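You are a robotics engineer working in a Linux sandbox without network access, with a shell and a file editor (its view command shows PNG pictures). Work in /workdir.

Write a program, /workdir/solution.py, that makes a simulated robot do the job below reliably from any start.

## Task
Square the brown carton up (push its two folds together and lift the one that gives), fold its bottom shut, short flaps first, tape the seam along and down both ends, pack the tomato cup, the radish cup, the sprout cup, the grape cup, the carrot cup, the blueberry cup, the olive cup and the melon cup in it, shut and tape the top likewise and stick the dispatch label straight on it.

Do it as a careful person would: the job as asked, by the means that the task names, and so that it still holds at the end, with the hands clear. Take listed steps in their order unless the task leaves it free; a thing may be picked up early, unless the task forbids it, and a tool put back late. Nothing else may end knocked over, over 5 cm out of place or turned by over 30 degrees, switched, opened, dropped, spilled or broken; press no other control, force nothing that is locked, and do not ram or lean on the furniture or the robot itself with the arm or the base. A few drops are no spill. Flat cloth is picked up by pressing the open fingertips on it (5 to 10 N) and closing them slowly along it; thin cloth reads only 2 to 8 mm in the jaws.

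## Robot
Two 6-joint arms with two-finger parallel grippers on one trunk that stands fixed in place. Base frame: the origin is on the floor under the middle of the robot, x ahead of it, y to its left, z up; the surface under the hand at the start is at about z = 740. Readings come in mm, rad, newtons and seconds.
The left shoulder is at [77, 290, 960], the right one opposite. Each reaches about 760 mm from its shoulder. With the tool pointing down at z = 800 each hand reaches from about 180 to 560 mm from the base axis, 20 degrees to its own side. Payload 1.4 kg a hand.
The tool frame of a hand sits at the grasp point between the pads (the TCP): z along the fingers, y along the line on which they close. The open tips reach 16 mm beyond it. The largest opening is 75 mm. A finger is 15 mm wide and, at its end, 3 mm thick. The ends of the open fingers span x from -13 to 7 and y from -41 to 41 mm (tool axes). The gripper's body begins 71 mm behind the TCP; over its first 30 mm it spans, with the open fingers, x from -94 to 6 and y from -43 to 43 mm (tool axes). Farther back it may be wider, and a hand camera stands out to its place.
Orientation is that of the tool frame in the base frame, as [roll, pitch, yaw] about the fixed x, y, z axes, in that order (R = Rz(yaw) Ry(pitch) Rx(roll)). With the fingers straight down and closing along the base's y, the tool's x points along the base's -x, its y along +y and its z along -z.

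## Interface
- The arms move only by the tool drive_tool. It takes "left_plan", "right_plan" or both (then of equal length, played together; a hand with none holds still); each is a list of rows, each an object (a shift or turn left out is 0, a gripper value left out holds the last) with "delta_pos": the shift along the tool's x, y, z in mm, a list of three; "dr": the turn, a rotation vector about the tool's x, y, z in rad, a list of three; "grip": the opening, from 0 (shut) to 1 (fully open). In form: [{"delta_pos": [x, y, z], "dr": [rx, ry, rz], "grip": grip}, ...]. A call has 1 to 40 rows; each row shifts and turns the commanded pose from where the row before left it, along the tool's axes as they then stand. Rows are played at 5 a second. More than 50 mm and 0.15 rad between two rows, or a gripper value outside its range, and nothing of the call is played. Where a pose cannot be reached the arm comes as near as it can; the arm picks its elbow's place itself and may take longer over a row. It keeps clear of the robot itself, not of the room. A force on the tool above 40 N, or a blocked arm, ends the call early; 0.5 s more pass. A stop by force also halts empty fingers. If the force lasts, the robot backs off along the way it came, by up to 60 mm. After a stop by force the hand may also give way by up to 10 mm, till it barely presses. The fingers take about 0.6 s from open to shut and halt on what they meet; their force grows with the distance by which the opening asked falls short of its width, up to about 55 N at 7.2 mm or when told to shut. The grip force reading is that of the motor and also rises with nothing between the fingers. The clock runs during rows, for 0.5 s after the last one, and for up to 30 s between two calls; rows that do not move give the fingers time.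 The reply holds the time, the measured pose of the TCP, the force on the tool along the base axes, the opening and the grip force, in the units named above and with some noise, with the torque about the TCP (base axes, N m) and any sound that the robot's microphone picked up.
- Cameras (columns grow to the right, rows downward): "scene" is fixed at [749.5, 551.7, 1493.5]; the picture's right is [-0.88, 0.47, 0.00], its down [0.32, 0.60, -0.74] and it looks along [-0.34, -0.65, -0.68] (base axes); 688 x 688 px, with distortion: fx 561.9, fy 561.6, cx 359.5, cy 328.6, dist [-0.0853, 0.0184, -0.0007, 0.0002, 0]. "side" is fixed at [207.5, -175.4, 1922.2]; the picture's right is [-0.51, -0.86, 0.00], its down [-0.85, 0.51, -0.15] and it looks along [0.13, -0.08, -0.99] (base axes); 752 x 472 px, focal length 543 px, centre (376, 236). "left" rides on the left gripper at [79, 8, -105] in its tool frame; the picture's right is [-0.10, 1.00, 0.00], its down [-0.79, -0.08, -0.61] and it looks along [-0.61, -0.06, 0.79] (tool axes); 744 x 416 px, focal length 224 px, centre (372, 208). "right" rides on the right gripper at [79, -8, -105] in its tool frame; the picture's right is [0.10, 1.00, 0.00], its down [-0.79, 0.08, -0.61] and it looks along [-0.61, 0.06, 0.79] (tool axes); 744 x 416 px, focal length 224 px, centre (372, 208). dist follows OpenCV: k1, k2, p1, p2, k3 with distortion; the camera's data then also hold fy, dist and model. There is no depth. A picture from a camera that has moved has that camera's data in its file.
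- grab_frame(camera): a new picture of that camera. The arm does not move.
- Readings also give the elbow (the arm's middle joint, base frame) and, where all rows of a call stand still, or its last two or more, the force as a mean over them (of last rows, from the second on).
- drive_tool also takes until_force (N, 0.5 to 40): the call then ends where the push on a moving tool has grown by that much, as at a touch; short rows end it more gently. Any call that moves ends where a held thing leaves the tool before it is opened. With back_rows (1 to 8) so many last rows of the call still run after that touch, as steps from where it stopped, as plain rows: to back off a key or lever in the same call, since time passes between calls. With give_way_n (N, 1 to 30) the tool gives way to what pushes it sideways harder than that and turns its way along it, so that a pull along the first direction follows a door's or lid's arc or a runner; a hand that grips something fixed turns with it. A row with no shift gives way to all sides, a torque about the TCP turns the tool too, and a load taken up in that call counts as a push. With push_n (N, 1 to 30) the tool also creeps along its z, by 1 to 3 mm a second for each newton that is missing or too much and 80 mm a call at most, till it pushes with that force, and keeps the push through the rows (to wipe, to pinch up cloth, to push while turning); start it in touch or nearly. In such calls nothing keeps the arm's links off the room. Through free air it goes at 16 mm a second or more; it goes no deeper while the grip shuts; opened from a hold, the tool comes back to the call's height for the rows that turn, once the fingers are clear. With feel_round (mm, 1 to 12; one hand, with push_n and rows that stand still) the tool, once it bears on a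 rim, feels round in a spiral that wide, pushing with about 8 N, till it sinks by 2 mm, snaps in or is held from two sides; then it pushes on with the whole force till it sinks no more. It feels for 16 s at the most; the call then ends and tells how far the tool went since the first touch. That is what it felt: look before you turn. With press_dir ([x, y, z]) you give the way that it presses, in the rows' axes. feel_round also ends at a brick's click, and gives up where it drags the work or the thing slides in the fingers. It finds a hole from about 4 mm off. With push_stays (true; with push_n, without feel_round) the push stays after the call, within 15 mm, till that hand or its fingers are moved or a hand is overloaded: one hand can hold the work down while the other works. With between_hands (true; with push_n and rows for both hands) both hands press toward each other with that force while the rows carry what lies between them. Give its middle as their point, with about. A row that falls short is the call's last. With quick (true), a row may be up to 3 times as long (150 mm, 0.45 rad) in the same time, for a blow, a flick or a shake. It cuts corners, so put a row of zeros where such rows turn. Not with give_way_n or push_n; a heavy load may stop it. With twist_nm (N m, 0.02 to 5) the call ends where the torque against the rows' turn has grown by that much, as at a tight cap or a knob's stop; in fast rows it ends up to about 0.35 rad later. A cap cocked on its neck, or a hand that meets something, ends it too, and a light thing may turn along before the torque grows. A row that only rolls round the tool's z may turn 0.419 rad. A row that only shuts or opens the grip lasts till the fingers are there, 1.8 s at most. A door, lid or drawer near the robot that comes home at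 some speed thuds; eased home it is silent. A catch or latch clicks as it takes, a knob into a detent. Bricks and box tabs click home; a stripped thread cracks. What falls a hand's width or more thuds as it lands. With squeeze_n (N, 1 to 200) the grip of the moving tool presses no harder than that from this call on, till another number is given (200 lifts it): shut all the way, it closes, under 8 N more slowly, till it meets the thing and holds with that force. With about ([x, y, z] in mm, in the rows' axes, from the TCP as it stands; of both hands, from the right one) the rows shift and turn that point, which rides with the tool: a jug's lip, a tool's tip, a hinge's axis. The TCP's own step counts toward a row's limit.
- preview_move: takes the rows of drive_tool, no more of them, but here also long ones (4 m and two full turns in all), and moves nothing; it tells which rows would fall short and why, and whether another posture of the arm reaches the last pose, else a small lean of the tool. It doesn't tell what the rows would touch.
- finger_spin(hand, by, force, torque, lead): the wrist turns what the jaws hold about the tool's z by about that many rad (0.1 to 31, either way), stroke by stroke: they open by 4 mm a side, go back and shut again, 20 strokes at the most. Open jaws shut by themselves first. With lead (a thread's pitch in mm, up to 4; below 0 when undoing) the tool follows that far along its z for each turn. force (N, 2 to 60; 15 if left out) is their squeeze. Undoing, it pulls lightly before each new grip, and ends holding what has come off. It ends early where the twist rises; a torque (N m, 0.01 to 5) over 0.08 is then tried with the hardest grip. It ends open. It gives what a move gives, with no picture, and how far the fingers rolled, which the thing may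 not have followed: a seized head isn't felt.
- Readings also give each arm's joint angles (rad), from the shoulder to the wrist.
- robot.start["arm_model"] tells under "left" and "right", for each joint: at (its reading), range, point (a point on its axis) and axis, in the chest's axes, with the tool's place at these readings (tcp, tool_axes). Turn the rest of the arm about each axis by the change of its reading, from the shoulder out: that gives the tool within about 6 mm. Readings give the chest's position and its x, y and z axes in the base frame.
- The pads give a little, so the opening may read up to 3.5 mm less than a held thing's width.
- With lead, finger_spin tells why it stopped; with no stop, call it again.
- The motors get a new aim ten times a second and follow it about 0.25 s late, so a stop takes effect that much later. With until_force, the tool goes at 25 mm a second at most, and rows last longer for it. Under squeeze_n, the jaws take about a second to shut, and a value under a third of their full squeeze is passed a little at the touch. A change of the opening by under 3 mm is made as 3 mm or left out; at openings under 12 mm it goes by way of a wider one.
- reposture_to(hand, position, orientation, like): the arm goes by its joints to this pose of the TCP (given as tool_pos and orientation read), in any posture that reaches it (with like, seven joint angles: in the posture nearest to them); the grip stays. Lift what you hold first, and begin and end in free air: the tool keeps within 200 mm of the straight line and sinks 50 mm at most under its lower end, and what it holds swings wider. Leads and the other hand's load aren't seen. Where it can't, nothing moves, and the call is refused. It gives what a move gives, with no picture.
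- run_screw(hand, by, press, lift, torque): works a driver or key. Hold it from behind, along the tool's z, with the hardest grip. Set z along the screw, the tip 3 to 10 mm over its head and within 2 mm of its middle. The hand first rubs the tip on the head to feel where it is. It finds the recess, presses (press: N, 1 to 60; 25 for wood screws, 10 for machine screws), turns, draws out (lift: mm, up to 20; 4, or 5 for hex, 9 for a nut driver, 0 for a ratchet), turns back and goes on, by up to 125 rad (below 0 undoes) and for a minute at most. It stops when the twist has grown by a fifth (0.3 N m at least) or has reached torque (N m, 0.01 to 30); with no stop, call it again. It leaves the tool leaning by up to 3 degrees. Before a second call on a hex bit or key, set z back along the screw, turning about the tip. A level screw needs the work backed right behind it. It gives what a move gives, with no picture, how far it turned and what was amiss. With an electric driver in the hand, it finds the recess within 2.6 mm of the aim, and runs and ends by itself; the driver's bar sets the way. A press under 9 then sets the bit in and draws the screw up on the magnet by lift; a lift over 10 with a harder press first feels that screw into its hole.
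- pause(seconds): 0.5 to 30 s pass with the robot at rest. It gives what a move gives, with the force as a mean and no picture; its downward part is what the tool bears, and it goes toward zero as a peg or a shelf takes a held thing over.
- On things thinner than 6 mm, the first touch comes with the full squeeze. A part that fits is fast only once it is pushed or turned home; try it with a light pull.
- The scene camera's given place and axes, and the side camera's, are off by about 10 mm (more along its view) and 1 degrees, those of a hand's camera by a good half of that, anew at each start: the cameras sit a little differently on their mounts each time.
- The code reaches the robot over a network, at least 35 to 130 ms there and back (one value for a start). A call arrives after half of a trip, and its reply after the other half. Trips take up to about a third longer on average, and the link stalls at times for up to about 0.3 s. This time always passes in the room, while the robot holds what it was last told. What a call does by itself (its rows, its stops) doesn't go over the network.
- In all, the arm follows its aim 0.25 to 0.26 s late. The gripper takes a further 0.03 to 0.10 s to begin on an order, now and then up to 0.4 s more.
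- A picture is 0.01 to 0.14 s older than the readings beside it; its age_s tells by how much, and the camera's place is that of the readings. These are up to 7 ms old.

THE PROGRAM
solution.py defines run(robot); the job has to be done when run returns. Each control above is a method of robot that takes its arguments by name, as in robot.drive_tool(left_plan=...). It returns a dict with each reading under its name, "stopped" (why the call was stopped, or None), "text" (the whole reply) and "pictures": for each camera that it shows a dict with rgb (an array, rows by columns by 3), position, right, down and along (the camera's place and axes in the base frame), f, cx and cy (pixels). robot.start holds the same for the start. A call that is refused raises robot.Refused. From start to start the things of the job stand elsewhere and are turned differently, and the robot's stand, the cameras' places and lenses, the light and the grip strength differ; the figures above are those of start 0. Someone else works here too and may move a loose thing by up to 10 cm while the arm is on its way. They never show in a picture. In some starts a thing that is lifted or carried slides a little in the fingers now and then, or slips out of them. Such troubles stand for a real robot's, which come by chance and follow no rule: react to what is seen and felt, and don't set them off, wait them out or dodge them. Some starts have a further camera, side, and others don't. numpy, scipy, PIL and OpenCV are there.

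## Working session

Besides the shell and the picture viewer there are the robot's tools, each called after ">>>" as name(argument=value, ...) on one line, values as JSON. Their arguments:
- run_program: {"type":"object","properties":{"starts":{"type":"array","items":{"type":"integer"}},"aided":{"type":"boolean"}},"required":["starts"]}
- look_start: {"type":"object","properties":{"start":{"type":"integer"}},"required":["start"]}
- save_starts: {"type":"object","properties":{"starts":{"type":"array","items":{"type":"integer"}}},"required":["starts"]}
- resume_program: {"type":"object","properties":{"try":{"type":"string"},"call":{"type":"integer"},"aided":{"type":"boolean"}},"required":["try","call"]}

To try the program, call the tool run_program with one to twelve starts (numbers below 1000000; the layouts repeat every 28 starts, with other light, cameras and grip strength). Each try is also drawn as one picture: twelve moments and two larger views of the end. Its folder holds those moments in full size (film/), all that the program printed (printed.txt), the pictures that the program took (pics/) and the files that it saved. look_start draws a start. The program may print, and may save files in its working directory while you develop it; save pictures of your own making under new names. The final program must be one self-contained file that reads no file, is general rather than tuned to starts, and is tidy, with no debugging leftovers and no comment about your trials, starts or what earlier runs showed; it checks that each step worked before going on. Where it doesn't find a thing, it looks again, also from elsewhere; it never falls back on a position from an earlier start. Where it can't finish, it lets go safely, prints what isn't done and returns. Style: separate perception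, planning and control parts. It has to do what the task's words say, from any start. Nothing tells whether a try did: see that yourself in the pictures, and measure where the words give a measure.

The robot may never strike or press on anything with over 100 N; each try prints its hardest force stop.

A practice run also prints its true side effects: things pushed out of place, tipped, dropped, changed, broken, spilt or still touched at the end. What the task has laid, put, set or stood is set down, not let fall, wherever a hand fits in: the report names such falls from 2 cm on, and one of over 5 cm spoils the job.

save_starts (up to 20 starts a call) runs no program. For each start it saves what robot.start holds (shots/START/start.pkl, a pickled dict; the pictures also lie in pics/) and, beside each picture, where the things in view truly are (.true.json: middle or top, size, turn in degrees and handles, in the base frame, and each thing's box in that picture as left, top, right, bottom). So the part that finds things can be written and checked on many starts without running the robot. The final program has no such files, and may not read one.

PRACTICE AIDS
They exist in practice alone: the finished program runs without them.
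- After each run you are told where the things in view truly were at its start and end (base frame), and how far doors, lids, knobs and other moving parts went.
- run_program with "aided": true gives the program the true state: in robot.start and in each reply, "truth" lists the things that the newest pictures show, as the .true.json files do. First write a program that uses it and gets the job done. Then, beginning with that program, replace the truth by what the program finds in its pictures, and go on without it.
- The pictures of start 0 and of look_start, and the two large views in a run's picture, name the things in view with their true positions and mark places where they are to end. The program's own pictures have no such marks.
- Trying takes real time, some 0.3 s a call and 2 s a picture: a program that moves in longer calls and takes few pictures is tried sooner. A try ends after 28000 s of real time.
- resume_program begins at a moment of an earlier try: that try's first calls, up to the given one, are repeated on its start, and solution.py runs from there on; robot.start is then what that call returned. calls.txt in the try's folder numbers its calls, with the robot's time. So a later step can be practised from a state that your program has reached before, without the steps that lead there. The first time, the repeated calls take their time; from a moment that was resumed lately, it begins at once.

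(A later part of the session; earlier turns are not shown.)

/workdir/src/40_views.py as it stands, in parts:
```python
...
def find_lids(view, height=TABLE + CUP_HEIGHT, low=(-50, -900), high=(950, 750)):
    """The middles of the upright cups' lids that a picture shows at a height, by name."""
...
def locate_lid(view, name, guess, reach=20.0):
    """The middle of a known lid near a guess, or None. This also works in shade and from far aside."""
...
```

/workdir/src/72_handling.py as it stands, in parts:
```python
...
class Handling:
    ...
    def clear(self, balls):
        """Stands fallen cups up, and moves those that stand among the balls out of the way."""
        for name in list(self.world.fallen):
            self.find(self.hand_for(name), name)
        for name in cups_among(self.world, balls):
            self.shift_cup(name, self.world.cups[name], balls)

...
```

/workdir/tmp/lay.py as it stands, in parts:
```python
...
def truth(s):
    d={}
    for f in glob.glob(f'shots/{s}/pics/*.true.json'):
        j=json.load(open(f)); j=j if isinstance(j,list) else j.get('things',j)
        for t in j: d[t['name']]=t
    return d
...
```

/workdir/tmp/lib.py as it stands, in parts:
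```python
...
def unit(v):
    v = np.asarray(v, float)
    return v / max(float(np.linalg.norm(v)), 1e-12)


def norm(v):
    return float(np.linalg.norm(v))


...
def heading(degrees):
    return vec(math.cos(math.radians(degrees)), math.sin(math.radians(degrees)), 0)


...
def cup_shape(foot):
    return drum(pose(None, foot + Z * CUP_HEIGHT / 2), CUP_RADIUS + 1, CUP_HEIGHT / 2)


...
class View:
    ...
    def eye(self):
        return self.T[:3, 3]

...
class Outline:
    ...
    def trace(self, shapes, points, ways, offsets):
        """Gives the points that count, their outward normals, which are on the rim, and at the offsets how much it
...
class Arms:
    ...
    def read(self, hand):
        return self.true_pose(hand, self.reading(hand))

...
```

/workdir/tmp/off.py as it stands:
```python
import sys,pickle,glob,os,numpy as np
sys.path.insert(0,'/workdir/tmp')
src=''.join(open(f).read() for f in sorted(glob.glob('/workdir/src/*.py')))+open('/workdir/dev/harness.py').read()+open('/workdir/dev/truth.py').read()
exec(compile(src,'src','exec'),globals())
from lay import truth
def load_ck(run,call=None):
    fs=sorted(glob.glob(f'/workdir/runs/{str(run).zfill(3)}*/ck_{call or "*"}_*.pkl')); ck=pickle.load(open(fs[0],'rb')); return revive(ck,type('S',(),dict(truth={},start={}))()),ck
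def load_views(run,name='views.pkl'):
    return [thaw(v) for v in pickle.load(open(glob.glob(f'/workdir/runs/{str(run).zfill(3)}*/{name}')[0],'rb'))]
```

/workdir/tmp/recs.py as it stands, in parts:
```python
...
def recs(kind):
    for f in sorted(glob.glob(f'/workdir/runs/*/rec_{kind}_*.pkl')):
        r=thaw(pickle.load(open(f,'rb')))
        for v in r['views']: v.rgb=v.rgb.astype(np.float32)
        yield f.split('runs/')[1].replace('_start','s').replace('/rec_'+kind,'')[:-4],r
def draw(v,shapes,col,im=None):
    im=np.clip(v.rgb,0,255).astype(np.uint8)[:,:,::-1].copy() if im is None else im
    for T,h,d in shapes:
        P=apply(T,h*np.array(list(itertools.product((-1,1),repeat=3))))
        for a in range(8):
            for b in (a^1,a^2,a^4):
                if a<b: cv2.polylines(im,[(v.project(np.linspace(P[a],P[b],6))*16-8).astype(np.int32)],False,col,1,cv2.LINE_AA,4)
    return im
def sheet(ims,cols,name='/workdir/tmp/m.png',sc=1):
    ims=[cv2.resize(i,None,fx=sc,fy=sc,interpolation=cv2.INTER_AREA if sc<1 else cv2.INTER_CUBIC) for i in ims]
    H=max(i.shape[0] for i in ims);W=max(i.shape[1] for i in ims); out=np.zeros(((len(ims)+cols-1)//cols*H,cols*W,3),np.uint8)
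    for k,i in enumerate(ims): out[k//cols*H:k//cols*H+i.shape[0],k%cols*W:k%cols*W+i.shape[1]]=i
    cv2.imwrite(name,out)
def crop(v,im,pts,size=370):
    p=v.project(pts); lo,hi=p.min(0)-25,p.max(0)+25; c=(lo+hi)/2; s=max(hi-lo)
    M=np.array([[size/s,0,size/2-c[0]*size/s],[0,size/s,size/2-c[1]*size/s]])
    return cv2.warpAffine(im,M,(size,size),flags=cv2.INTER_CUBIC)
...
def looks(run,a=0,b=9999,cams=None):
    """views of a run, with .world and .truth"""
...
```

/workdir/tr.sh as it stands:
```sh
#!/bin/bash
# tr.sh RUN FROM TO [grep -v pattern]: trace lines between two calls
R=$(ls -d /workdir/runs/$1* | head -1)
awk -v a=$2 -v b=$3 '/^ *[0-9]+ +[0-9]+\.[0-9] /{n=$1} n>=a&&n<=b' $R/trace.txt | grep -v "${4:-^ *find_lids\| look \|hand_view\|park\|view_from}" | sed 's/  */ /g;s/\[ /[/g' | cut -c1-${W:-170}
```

>>> run_program(starts=[197,198,201,11], aided=true)

```text
start 197: the program ran to its end; ended at 636 s after 347 calls; force stops 0; side effects: none; picture: runs/114_start197/film.png
truly, at the start (base frame, mm): brown carton middle [335.0, -35.0, 742.0], turned -90.0 degrees; tomato cup middle [284.0, 150.0, 770.0], turned 17.0 degrees; brown carton inside top [293.0, -35.0, 828.0], turned -90.0 degrees; radish cup middle [228.0, -645.0, 770.0], turned -120.0 degrees; sprout cup middle [343.0, 353.0, 770.0], turned -63.0 degrees; grape cup middle [508.0, 279.0, 770.0], turned 29.0 degrees; carrot cup middle [512.0, -65.0, 770.0], turned -14.0 degrees; blueberry cup middle [619.0, 201.0, 770.0], turned -165.0 degrees; olive cup middle [591.0, 297.0, 770.0], turned 170.0 degrees; melon cup middle [578.0, 90.0, 770.0], turned -9.0 degrees; dispatch label middle [410.0, -575.0, 815.0], turned -90.0 degrees; brown carton back wall middle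 [335.0, -205.0, 752.0], turned to 178.0 degrees (shut 90.0, open 0.0); brown carton left wall middle [335.0, 5.0, 749.0], turned to 2.0 degrees (shut 90.0, open 0.0); brown carton front bottom flap middle [244.0, -35.0, 742.0], turned to 0.0 degrees (shut 90.0, open 0.0); brown carton back bottom flap middle [244.0, -205.0, 752.0], turned to 0.0 degrees (shut 90.0, open 0.0); brown carton left bottom flap middle [248.0, 5.0, 749.0], turned to 0.0 degrees (shut 90.0, open 0.0)
truly, at the end (base frame, mm): tomato cup middle [402.0, 277.0, 770.0], turned -172.0 degrees; brown carton inside top [293.0, -35.0, 828.0], turned -90.0 degrees; radish cup middle [526.0, -301.0, 770.0], turned -138.0 degrees; sprout cup middle [376.0, 398.0, 770.0], turned -49.0 degrees; grape cup middle [475.0, 347.0, 770.0], turned 29.0 degrees; carrot cup middle [452.0, 172.0, 770.0], turned 9.0 degrees; blueberry cup middle [350.0, 145.0, 770.0], turned -175.0 degrees; olive cup middle [274.0, 302.0, 770.0], turned -151.0 degrees; melon cup middle [272.0, 396.0, 770.0], turned 0.0 degrees; dispatch label middle [410.0, -575.0, 815.0], turned -90.0 degrees; red tape gun middle [354.0, -441.0, 769.0], turned 10.0 degrees; label feeder middle [436.0, -575.0, 777.0], turned -90.0 degrees; brown carton right bottom flap middle [248.0, -245.0, 745.0], turned to -0.0 degrees (shut 90.0, open 0.0); brown carton back bottom flap middle [244.0, -205.0, 752.0], turned to 0.0 degrees (shut 90.0, open 0.0); brown carton right wall middle [335.0, -245.0, 745.0], turned to 2.0 degrees (shut 90.0, open 0.0)
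truly, parts that move: brown carton back wall turns from 90 (shut) to 0 (open) degrees: 178 at the start, 178 to 178 on the way, 178 at the end; brown carton left wall turns from 90 (shut) to 0 (open) degrees: 2 at the start, 2 to 2 on the way, 2 at the end; brown carton front bottom flap turns from 90 (shut) to 0 (open) degrees: 0 at the start, 0 to 0 on the way, 0 at the end; brown carton back bottom flap turns from 90 (shut) to 0 (open) degrees: 0 at the start, 0 to 0 on the way, 0 at the end; brown carton left bottom flap turns from 90 (shut) to 0 (open) degrees: 0 at the start, 0 to 0 on the way, 0 at the end; brown carton right bottom flap turns from 90 (shut) to 0 (open) degrees: -0 at the start, -0 to -0 on the way, -0 at the end; brown carton right wall turns from 90 (shut) to 0 (open) degrees: 2 at the start, 2 to 2 on the way, 2 at the end; brown carton left top flap turns from 90 (shut) to 0 (open) degrees: 0 at the start, 0 to 0 on the way, 0 at the end
[survey 59] tomato 74 21 ([402.0, 277.0], 0); radish 109 20 ([526.0, -301.0], 0); sprout 145 21 ([376.0, 398.0], 0); grape 180 21 ([475.0, 347.0], 0); carrot 216 23 ([452.0, 172.0], 0); blueberry 254 22 ([350.0, 145.0], 0); olive 291 21 ([274.0, 302.0], 0); melon 326 21 ([272.0, 396.0], 0);

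start 198: the program ran to its end; ended at 586 s after 314 calls; force stops 0; side effects: none; picture: runs/114_start198/film.png
truly, at the start (base frame, mm): brown carton middle [335.0, -28.0, 742.0], turned -81.0 degrees; tomato cup middle [340.0, 334.0, 770.0], turned -17.0 degrees; brown carton inside top [293.0, -35.0, 828.0], turned -81.0 degrees; radish cup middle [353.0, -586.0, 770.0], turned -72.0 degrees; sprout cup middle [217.0, 186.0, 770.0], turned 101.0 degrees; grape cup middle [202.0, 384.0, 770.0], turned 81.0 degrees; carrot cup middle [437.0, 227.0, 770.0], turned 170.0 degrees; blueberry cup middle [577.0, 217.0, 770.0], turned -52.0 degrees; olive cup middle [496.0, 330.0, 770.0], turned -179.0 degrees; melon cup middle [512.0, 57.0, 770.0], turned -152.0 degrees; dispatch label middle [473.0, -536.0, 815.0], turned -94.0 degrees; brown carton left wall middle [329.0, 12.0, 749.0], turned to 2.0 degrees (shut 90.0, open 0.0); brown carton front bottom flap middle [245.0, -42.0, 742.0], turned to 0.0 degrees (shut 90.0, open 0.0); brown carton left bottom flap middle [242.0, -2.0, 749.0], turned to 0.0 degrees (shut 90.0, open 0.0); brown carton left top flap middle [415.0, 25.0, 749.0], turned to 0.0 degrees (shut 90.0, open 0.0); brown carton back bottom flap middle [271.0, -210.0, 752.0], turned to 0.0 degrees (shut 90.0, open 0.0)
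truly, at the end (base frame, mm): brown carton middle [335.0, -28.0, 742.0], turned -81.0 degrees; tomato cup middle [373.0, 326.0, 770.0], turned -11.0 degrees; brown carton inside top [293.0, -35.0, 828.0], turned -81.0 degrees; radish cup middle [323.0, -553.0, 770.0], turned -56.0 degrees; sprout cup middle [326.0, 135.0, 764.0], turned -176.0 degrees; grape cup middle [406.0, 451.0, 770.0], turned -39.0 degrees; carrot cup middle [421.0, 228.0, 770.0], turned 158.0 degrees; blueberry cup middle [276.0, 402.0, 770.0], turned 161.0 degrees; olive cup middle [476.0, 326.0, 770.0], turned -129.0 degrees; melon cup middle [523.0, 224.0, 770.0], turned -141.0 degrees; dispatch label middle [473.0, -536.0, 815.0], turned -94.0 degrees; brown carton left top flap middle [415.0, 25.0, 749.0], turned to 0.0 degrees (shut 90.0, open 0.0); brown carton front top flap middle [425.0, -14.0, 742.0], turned to 0.0 degrees (shut 90.0, open 0.0); brown carton left wall middle [329.0, 12.0, 749.0], turned to 2.0 degrees (shut 90.0, open 0.0); brown carton left bottom flap middle [242.0, -2.0, 749.0], turned to 0.0 degrees (shut 90.0, open 0.0); brown carton front bottom flap middle [245.0, -42.0, 742.0], turned to 0.0 degrees (shut 90.0, open 0.0)
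truly, parts that move: brown carton left wall turns from 90 (shut) to 0 (open) degrees: 2 at the start, 2 to 2 on the way, 2 at the end; brown carton front bottom flap turns from 90 (shut) to 0 (open) degrees: 0 at the start, 0 to 0 on the way, 0 at the end; brown carton left bottom flap turns from 90 (shut) to 0 (open) degrees: 0 at the start, 0 to 0 on the way, 0 at the end; brown carton left top flap turns from 90 (shut) to 0 (open) degrees: 0 at the start, 0 to 0 on the way, 0 at the end; brown carton back bottom flap turns from 90 (shut) to 0 (open) degrees: 0 at the start, 0 to 0 on the way, 0 at the end; brown carton back wall turns from 90 (shut) to 0 (open) degrees: 178 at the start, 178 to 178 on the way, 178 at the end; brown carton right bottom flap turns from 90 (shut) to 0 (open) degrees: -0 at the start, -0 to -0 on the way, -0 at the end; brown carton front top flap turns from 90 (shut) to 0 (open) degrees: 0 at the start, 0 to 0 on the way, 0 at the end
[survey 59] tomato 73 21 ([373.0, 326.0], 0); radish 108 21 ([323.0, -553.0], 0); 149 310.4 leave_cup:2386    stopped in row 10 (left hand): the held thing left the tool;
grape the grape has slipped out of the left hand
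grape 152 21 ([406.0, 451.0], 0); carrot 187 21 ([421.0, 228.0], 0); blueberry 221 21 ([276.0, 402.0], 0); olive 256 23 ([476.0, 326.0], 0); melon 293 21 ([523.0, 224.0], 0);

start 201: the program ran to its end; ended at 657 s after 354 calls; force stops 0; side effects: none; picture: runs/114_start201/film.png
truly, at the start (base frame, mm): tomato cup middle [211.0, 199.0, 770.0], turned -89.0 degrees; brown carton inside top [326.0, 67.0, 828.0], turned -105.0 degrees; radish cup middle [240.0, -665.0, 770.0], turned -138.0 degrees; sprout cup middle [317.0, 260.0, 770.0], turned 127.0 degrees; grape cup middle [232.0, 356.0, 770.0], turned 128.0 degrees; carrot cup middle [565.0, -40.0, 770.0], turned -180.0 degrees; blueberry cup middle [604.0, 282.0, 770.0], turned 138.0 degrees; olive cup middle [500.0, 235.0, 770.0], turned 29.0 degrees; melon cup middle [632.0, 164.0, 770.0], turned 107.0 degrees; dispatch label middle [388.0, -623.0, 815.0], turned -72.0 degrees; brown carton back wall middle [322.0, -108.0, 752.0], turned to 178.0 degrees (shut 90.0, open 0.0); brown carton right wall middle [311.0, -147.0, 745.0], turned to 2.0 degrees (shut 90.0, open 0.0); brown carton back bottom flap middle [234.0, -84.0, 752.0], turned to 0.0 degrees (shut 90.0, open 0.0); brown carton back top flap middle [410.0, -131.0, 752.0], turned to 0.0 degrees (shut 90.0, open 0.0); brown carton left bottom flap middle [292.0, 118.0, 749.0], turned to 0.0 degrees (shut 90.0, open 0.0); brown carton right bottom flap middle [227.0, -124.0, 745.0], turned to -0.0 degrees (shut 90.0, open 0.0)
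truly, at the end (base frame, mm): tomato cup middle [402.0, 350.0, 770.0], turned 97.0 degrees; brown carton inside top [326.0, 67.0, 828.0], turned -105.0 degrees; radish cup middle [475.0, -325.0, 770.0], turned -118.0 degrees; sprout cup middle [401.0, 252.0, 770.0], turned 92.0 degrees; grape cup middle [502.0, 350.0, 770.0], turned 56.0 degrees; carrot cup middle [624.0, 406.0, 770.0], turned -158.0 degrees; blueberry cup middle [598.0, 251.0, 770.0], turned 108.0 degrees; olive cup middle [274.0, 322.0, 770.0], turned -96.0 degrees; melon cup middle [324.0, 402.0, 770.0], turned -14.0 degrees; dispatch label middle [388.0, -623.0, 815.0], turned -72.0 degrees; red tape gun middle [354.0, -441.0, 769.0], turned 10.0 degrees; label feeder middle [413.0, -615.0, 777.0], turned -72.0 degrees; brown carton left bottom flap middle [292.0, 118.0, 749.0], turned to 0.0 degrees (shut 90.0, open 0.0); brown carton left wall middle [377.0, 95.0, 749.0], turned to 2.0 degrees (shut 90.0, open 0.0); brown carton front bottom flap middle [278.0, 80.0, 742.0], turned to 0.0 degrees (shut 90.0, open 0.0)
truly, parts that move: brown carton back wall turns from 90 (shut) to 0 (open) degrees: 178 at the start, 178 to 178 on the way, 178 at the end; brown carton right wall turns from 90 (shut) to 0 (open) degrees: 2 at the start, 2 to 2 on the way, 2 at the end; brown carton back bottom flap turns from 90 (shut) to 0 (open) degrees: 0 at the start, 0 to 0 on the way, 0 at the end; brown carton back top flap turns from 90 (shut) to 0 (open) degrees: 0 at the start, 0 to 0 on the way, 0 at the end; brown carton left bottom flap turns from 90 (shut) to 0 (open) degrees: 0 at the start, 0 to 0 on the way, 0 at the end; brown carton right bottom flap turns from 90 (shut) to 0 (open) degrees: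 -0 at the start, -0 to -0 on the way, -0 at the end; brown carton right top flap turns from 90 (shut) to 0 (open) degrees: -0 at the start, -0 to -0 on the way, -0 at the end; brown carton left wall turns from 90 (shut) to 0 (open) degrees: 2 at the start, 2 to 2 on the way, 2 at the end
[survey 58] tomato 73 21 ([402.0, 350.0], 0); 104 240.8 lift_cup:2370     stopped in row 5 (right hand): the held thing left the tool;
radish the radish has slipped out of the right hand
radish 107 40 ([475.0, -325.0], 0); sprout 162 21 ([401.0, 252.0], 0); 192 387.1 lift_cup:2370     stopped in row 4 (left hand): the held thing left the tool; 
grape the grape has slipped out of the left hand
grape 193 22 ([502.0, 350.0], 0); carrot 229 21 ([624.0, 406.0], 0); blueberry 263 21 ([598.0, 251.0], 0); olive 297 20 ([274.0, 322.0], 0); melon 333 21 ([324.0, 402.0], 0);

start 11: the program ran to its end; ended at 606 s after 327 calls; force stops 0; side effects: none; picture: runs/114_start11/film.png
truly, at the start (base frame, mm): brown carton middle [435.0, 65.0, 742.0], turned -90.0 degrees; tomato cup middle [408.0, 251.0, 770.0], turned 72.0 degrees; brown carton inside top [393.0, 65.0, 828.0], turned -90.0 degrees; radish cup middle [323.0, -532.0, 770.0], turned 174.0 degrees; sprout cup middle [404.0, 373.0, 770.0], turned 97.0 degrees; grape cup middle [504.0, 273.0, 770.0], turned 157.0 degrees; carrot cup middle [660.0, 352.0, 770.0], turned 110.0 degrees; blueberry cup middle [569.0, 384.0, 770.0], turned 164.0 degrees; olive cup middle [620.0, 210.0, 770.0], turned -94.0 degrees; melon cup middle [778.0, 278.0, 770.0], turned -145.0 degrees; dispatch label middle [510.0, -475.0, 815.0], turned -90.0 degrees; brown carton back bottom flap middle [344.0, -105.0, 752.0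], turned to 0.0 degrees (shut 90.0, open 0.0); brown carton front bottom flap middle [344.0, 65.0, 742.0], turned to 0.0 degrees (shut 90.0, open 0.0); brown carton left bottom flap middle [348.0, 105.0, 749.0], turned to 0.0 degrees (shut 90.0, open 0.0); brown carton back wall middle [435.0, -105.0, 752.0], turned to 178.0 degrees (shut 90.0, open 0.0); brown carton left wall middle [435.0, 105.0, 749.0], turned to 2.0 degrees (shut 90.0, open 0.0)
truly, at the end (base frame, mm): brown carton middle [435.0, 65.0, 742.0], turned -90.0 degrees; tomato cup middle [398.0, 271.0, 770.0], turned 125.0 degrees; brown carton inside top [393.0, 65.0, 828.0], turned -90.0 degrees; radish cup middle [372.0, -477.0, 770.0], turned 170.0 degrees; sprout cup middle [398.0, 401.0, 770.0], turned 43.0 degrees; grape cup middle [322.0, 325.0, 770.0], turned 23.0 degrees; carrot cup middle [325.0, 496.0, 770.0], turned 107.0 degrees; blueberry cup middle [500.0, 274.0, 770.0], turned 156.0 degrees; olive cup middle [426.0, 495.0, 770.0], turned -60.0 degrees; melon cup middle [578.0, 371.0, 764.0], turned 16.0 degrees; dispatch label middle [510.0, -475.0, 815.0], turned -90.0 degrees; brown carton left top flap middle [522.0, 105.0, 749.0], turned to 0.0 degrees (shut 90.0, open 0.0); brown carton left wall middle [435.0, 105.0, 749.0], turned to 2.0 degrees (shut 90.0, open 0.0); brown carton front top flap middle [526.0, 65.0, 742.0], turned to 0.0 degrees (shut 90.0, open 0.0); key fob middle [305.0, -895.0, 748.0], turned -78.0 degrees
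truly, parts that move: brown carton back bottom flap turns from 90 (shut) to 0 (open) degrees: 0 at the start, 0 to 0 on the way, 0 at the end; brown carton front bottom flap turns from 90 (shut) to 0 (open) degrees: 0 at the start, 0 to 0 on the way, 0 at the end; brown carton left bottom flap turns from 90 (shut) to 0 (open) degrees: 0 at the start, 0 to 0 on the way, 0 at the end; brown carton back wall turns from 90 (shut) to 0 (open) degrees: 178 at the start, 178 to 178 on the way, 178 at the end; brown carton left wall turns from 90 (shut) to 0 (open) degrees: 2 at the start, 2 to 2 on the way, 2 at the end; brown carton left top flap turns from 90 (shut) to 0 (open) degrees: 0 at the start, 0 to 0 on the way, 0 at the end; brown carton front top flap turns from 90 (shut) to 0 (open) degrees: 0 at the start, 0 to 0 on the way, 0 at the end; brown carton right bottom flap turns from 90 (shut) to 0 (open) degrees: -0 at the start, -0 to -0 on the way, -0 at the end
[survey 58] tomato 72 23 ([398.0, 271.0], 0); radish 112 21 ([372.0, -477.0], 0); sprout 148 20 ([398.0, 401.0], 0); grape 182 20 ([322.0, 325.0], 0); carrot 216 21 ([325.0, 496.0], 0); blueberry 251 21 ([500.0, 274.0], 0); olive 288 21 ([426.0, 495.0], 0); melon 323 4 ([578.0, 371.0], 84);
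```

```bash
cd /workdir && W=170 ./tr.sh 114_start198 129 140; W=170 ./tr.sh 114_start11 323 328
```

```text
133 282.5 hover:2355 L[214 185 870] e[1 2 -1] a1 F[-2 0 3] o75.1 
134 283.4 hover:2356 L[213 184 841] e[0 1 1] a0 F[-1 0 2] o75.1 
135 284.2 hover:2357 L[213 183 840] e[-1 1 1] a0 F[0 1 3] o75.1 
137 285.6 lift_cup:2362 L[209 178 821] e[-4 -4 20] a4 F[3 8 27] o74.5 
138 291.1 lift_cup:2363 L[214 182 801] e[0 0 0] a0 F[-2 0 1] o0.0 
139 292.7 lift_cup:2365 L[214 183 801] e[0 1 0] a0 F[0 1 0] o75.1 
140 293.9 lift_cup:2366 L[214 183 869] e[0 0 -2] a0 F[3 -1 -2] o75.1 
323 600.5 leave_cup:2390 L[566 395 846] e[1 -3 -1] a0 F[-2 -1 -1] o75.1 
```

```bash
cd /workdir && awk '$1==129{f=1} f{print} $1==138{exit}' runs/114_start198/trace.txt | cut -c1-170; cat src/*.py > tmp/lib.py; cat > tmp/t10.py <<'EOF'
exec(open('/workdir/tmp/recs.py').read())
vs=looks('114_start198',129,140)+looks('114_start11',323,340)
ims=[]
for v in vs:
    print(v.call, v.eye.round(), {n[:3]:k['centre'] for n,k in v.truth.items() if n in('sprout cup','melon cup')})
    ims.append(draw(v,[cup_shape(v.world.cups['sprout' if v.call<200 else 'melon'])],(0,0,255)))
sheet(ims,2,sc=0.8)
EOF
python3 tmp/t10.py
```

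```text
129 272.1 look right rbf=0 rw=2 bbf=0 ([335.0, -28.0, 742.0], -81.0, 0)
      find_lids ra[2 1]
130 276.0 park:2096        R[ 128 -561  985] e[-2 -1  0] a0 F[-1  5 -3] o75.1 
131 279.4 hand_view:2163   L[ 214  231 1005] e[ 1  1 -2] a1 F[1 2 0] o75.1 
132 279.4 look left lbf=0 lw=2 fbf=0 ltf=0 ([335.0, -28.0, 742.0], -81.0, 0)
      find_lids to[-3 -3] ol[-3 -2] ca[-3 -2] bl[-4 -2] sp[-2 -2]
133 282.5 hover:2355       L[214 185 870] e[ 1  2 -1] a1 F[-2  0  3] o75.1 
134 283.4 hover:2356       L[213 184 841] e[0 1 1] a0 F[-1  0  2] o75.1 
135 284.2 hover:2357       L[213 183 840] e[-1  1  1] a0 F[0 1 3] o75.1 
136 284.2 look left lbf=0 lw=2 fbf=0 ltf=0 ftf=0 
      find_lids gr[ 0 -3]
137 285.6 lift_cup:2362    L[209 178 821] e[-4 -4 20] a4 F[ 3  8 27] o74.5 
138 291.1 lift_cup:2363    L[214 182 801] e[0 0 0] a0 F[-2  0  1] o0.0 
129 [ 242. -459. 1042.] {'spr': [217.0, 186.0, 770.0], 'mel': [512.0, 57.0, 770.0]}
132 [ 109.  264. 1067.] {'spr': [217.0, 186.0, 770.0], 'mel': [512.0, 57.0, 770.0]}
136 [222. 192. 966.] {'spr': [309.0, 158.0, 770.0], 'mel': [512.0, 57.0, 770.0]}
325 [ 491.  313. 1054.] {'spr': [398.0, 401.0, 770.0], 'mel': [578.0, 371.0, 764.0]}
327 [ 561.  375. 1138.] {'spr': [398.0, 401.0, 770.0], 'mel': [578.0, 371.0, 764.0]}
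```

View /workdir/tmp/m.png

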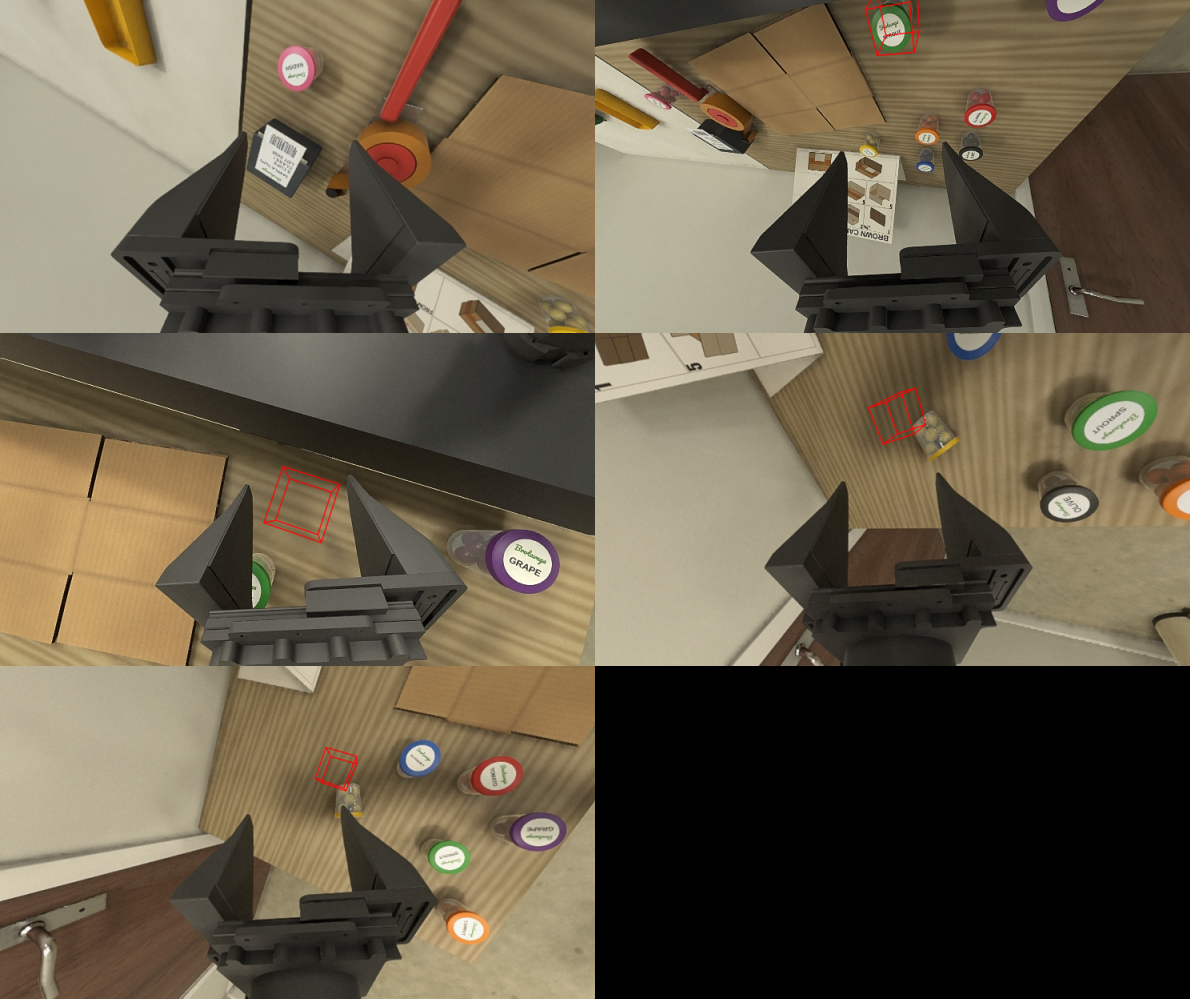

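```bash
cd /workdir && tail -n 6 runs/114_start11/trace.txt | cut -c1-170; cat > tmp/t11.py <<'EOF'
exec(open('/workdir/tmp/recs.py').read())
import re,collections
np.set_printoptions(precision=2)
# hover looks: confirmation rates; and naming errors in all looks
conf=collections.Counter(); bad=[]
for R in sorted(glob.glob('runs/11[234]_*')):
    run=os.path.basename(R); L=[l for l in open(R+'/trace.txt') if re.match(r'\s*\d+ +[\d.]+ ',l)]
    calls=[int(b.split()[0]) for a,b in zip(L,L[1:]) if ' look ' in b and re.search(r'take_cup|hover',a)]
    vs={v.call:v for v in looks(run,min(calls,default=0),max(calls,default=0),('left','right')) if v.call in calls}
    for c,v in vs.items():
        T=v.T; names=[n for n in v.world.cups if n not in v.world.packed]
        n=min(names,key=lambda n:norm(v.world.cups[n]+Z*60-(v.eye+v.T[:3,2]*170)))
        g=v.world.cups[n]+Z*60; f=find_lids(v).get(n); l=locate_lid(v,n,g,12)
        el=math.degrees(math.asin(unit(v.eye-g)[2]))
        conf[int(el//10*10),f is not None,l is not None]+=1
        if f is not None and l is not None and norm(f-l)>3: print(run,c,n,el,(f-l).round())
print(sorted(conf.items()))
EOF
python3 tmp/t11.py; grep -h "find_lids" runs/11[1234]_*/trace.txt | grep -o "[a-z][a-z]\[[^]]*\]" | awk -F'[][ ]+' '{d=($2<0?-$2:$2)+($3<0?-$3:$3); n++; if(d>40) print} END{print n}' | tr '\n' ' ' | cut -c1-900
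```

```text
324 602.9 hand_view:2163   L[566 367 952] e[ 0 -4 -1] a0 F[8 3 2] o75.1 
325 602.9 look left ltf=0 lw=2 ftf=0 lbf=0 fbf=0 ([435.0, 65.0, 742.0], -90.0, 0)
      find_lids ol[2 0] sp[ 1 -1]
326 605.3 hand_view:2163   L[ 596  406 1008] e[-1 -2  1] a1 F[-6 -4 -2] o75.1 
327 605.3 look left ltf=0 lw=2 ftf=0 ([435.0, 65.0, 742.0], -90.0, 0)
      find_lids to[ 2 -1] sp[1 1] me[-253  126] bl[2 0] gr[0 0]
[((0, False, False), 11), ((0, False, True), 17), ((0, True, True), 1), ((10, False, True), 21), ((10, True, True), 3), ((20, False, True), 13), ((20, True, True), 2), ((30, False, True), 9), ((30, True, True), 5), ((40, False, False), 1), ((40, True, True), 6), ((50, False, False), 1), ((50, False, True), 1), ((50, True, False), 1), ((50, True, True), 11), ((60, True, True), 5), ((70, False, True), 3), ((70, True, True), 4), ((80, False, False), 1), ((80, False, True), 3), ((80, True, True), 23)]
to[ -8 -36] ol[11 49] me[31 65] ol[32 16] ca[30 26] me[52 30] sp[-10 -31] ca[-251 -102] ca[-252 -102] ca[29 29] bl[-40  16] ca[-37  54] me[-40  31] ol[ 6 36] ca[-12  40] bl[-42  14] ca[-34  58] gr[-32 -15] ca[-38  13] ol[-44 -18] bl[-50  -8] me[-45   3] me[24 21] sp[ 31 -20] gr[ 31 -43] ca[-114  -30] ca[-115  -29] ol[ 24 -24] sp[ 26 -26] ca[ 27 -30] to[ 30 -33] gr[ 29 -32] bl[15 31] me[  78 -230] me[37  4] to[-17 -49] sp[-24 -45] me[-42 -47] ca[-25 -21] gr[-23 -36] sp[-12 -36] to[-17 -51] sp[-21 -29] gr[-15 -59] sp[-17 -25] ol[21 24] gr[20 45] sp[-27 -31] me[39 -9] bl[ 30 -14] to[ -8 -35] ol[12 48] me[32 64] ol[32 14] ca[30 25] me[51 28] sp[-10 -31] ca[29 29] ca[-17  61] bl[-22  81] to[-32  66] me[-20  74] ol[-25  75] sp[-31  71] gr[-35  75] gr[-10 -32] to[-16 -49] sp[-26 -49] me[-37 -51] ca[-20 -24] bl[-38 -71] ol[16 26] bl[ 5 38] me[21 40] sp[ 12 -30] gr[ 16 -49] bl[-33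 -11] sp[-62 -16
```

```bash
cd /workdir && grep -c "find_gun None" runs/11[12]_*/trace.txt | tr '\n' ' '; cat > tmp/t12.py <<'EOF'
exec(open('/workdir/tmp/recs.py').read())
import re,collections
np.set_printoptions(precision=2)
ims=[]; R_={}
_ln=lid_name
def lid_name(ring):
    n=_ln(ring); R_.setdefault(n,np.median(ring,0)); return n
for R in sorted(glob.glob('runs/11[1234]_*')):
    run=os.path.basename(R); last=None
    for l in open(R+'/trace.txt'):
        m=re.match(r'\s*(\d+) +[\d.]+ look',l)
        if m: last=int(m.group(1))
        if 'find_lids' in l and last and last>20:
            for n,a,b in re.findall(r'(\w\w)\[\s*(-?\d+)\s+(-?\d+)\]',l):
                if abs(int(a))+abs(int(b))>90 and last>59:
                    v=looks(run,last,last)[0]; R_.clear(); f=find_lids(v); name=[k for k in f if k[:2]==n][0]
                    if name+' cup' not in v.truth: continue
                    near=min((k for k in v.truth if k.endswith(' cup')),key=lambda k:norm(f[name][:2]-v.truth[k]['centre'][:2]))
                    print(run,last,v.camera,name,a,b,near,round(norm(f[name][:2]-v.truth[near]['centre'][:2])),R_[name])
                    ims.append(crop(v,draw(v,[],0),np.array([f[name]+heading(a)*30 for a in range(0,360,45)]),150))
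sheet(ims,8)
EOF
python3 tmp/t12.py; cat src/42_calibration.py | sed -n 1,93p | grep -n "lids" | cut -c1-170
```

```text
runs/111_start94/trace.txt:0 runs/112_start11/trace.txt:0 runs/112_start196/trace.txt:0 runs/112_start197/trace.txt:0 runs/112_start198/trace.txt:2 runs/112_start200/trace.txt:0 runs/112_start201/trace.txt:0 runs/112_start202/trace.txt:0 runs/112_start203/trace.txt:0 112_start198 186 side carrot -114 -30 carrot cup 0 [0.88 0.48 0.16]
112_start198 288 side carrot -115 -29 carrot cup 0 [0.89 0.49 0.19]
112_start200 557 left melon 78 -230 carrot cup 1 [0.98 0.61 0.23]
114_start11 255 left melon -453 218 carrot cup 1 [1.   0.65 0.29]
114_start11 327 left melon -253 126 carrot cup 1 [1.   0.63 0.3 ]
6:    """Finds the errors of both arms and of all cameras from the same lids, seen in many postures."""
15:        self.views, self.sightings, self.lids, self.tints, self.doubts = [], [], {}, {}, {}
35:        lids = find_lids(view)
36:        for name, place in lids.items():
37:            self.lids.setdefault(name, place)
38:        return {name: view.project(place) for name, place in lids.items()}
40:    def misses(self, errors, lids, only=None):
41:        """The pixels by which the sightings (of one camera, or of all) miss the lids."""
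43:        return [view.project([lids[name] for name in seen], self.camera_pose(view, errors, kin)) - list(seen.values())
49:        cameras, names = list(self.errors), list(self.lids)
53:                               + [self.lids[name][:2] for name in names])
54:        x = np.concatenate([self.errors[c] for c in cameras] + [self.lids[name][:2] for name in names])
72:        self.errors, self.lids = unpack(x)
79:        """Finds the lids anew with the cameras' better poses, and solves again."""
82:        beside = np.array([lid + heading(way) * 55 - Z * CUP_HEIGHT for lid in self.lids.values() for way in range(0, 360, 30)])
93:                   for view, miss in zip(self.views, self.misses(self.errors, self.lids)) if view.camera == camera)
```

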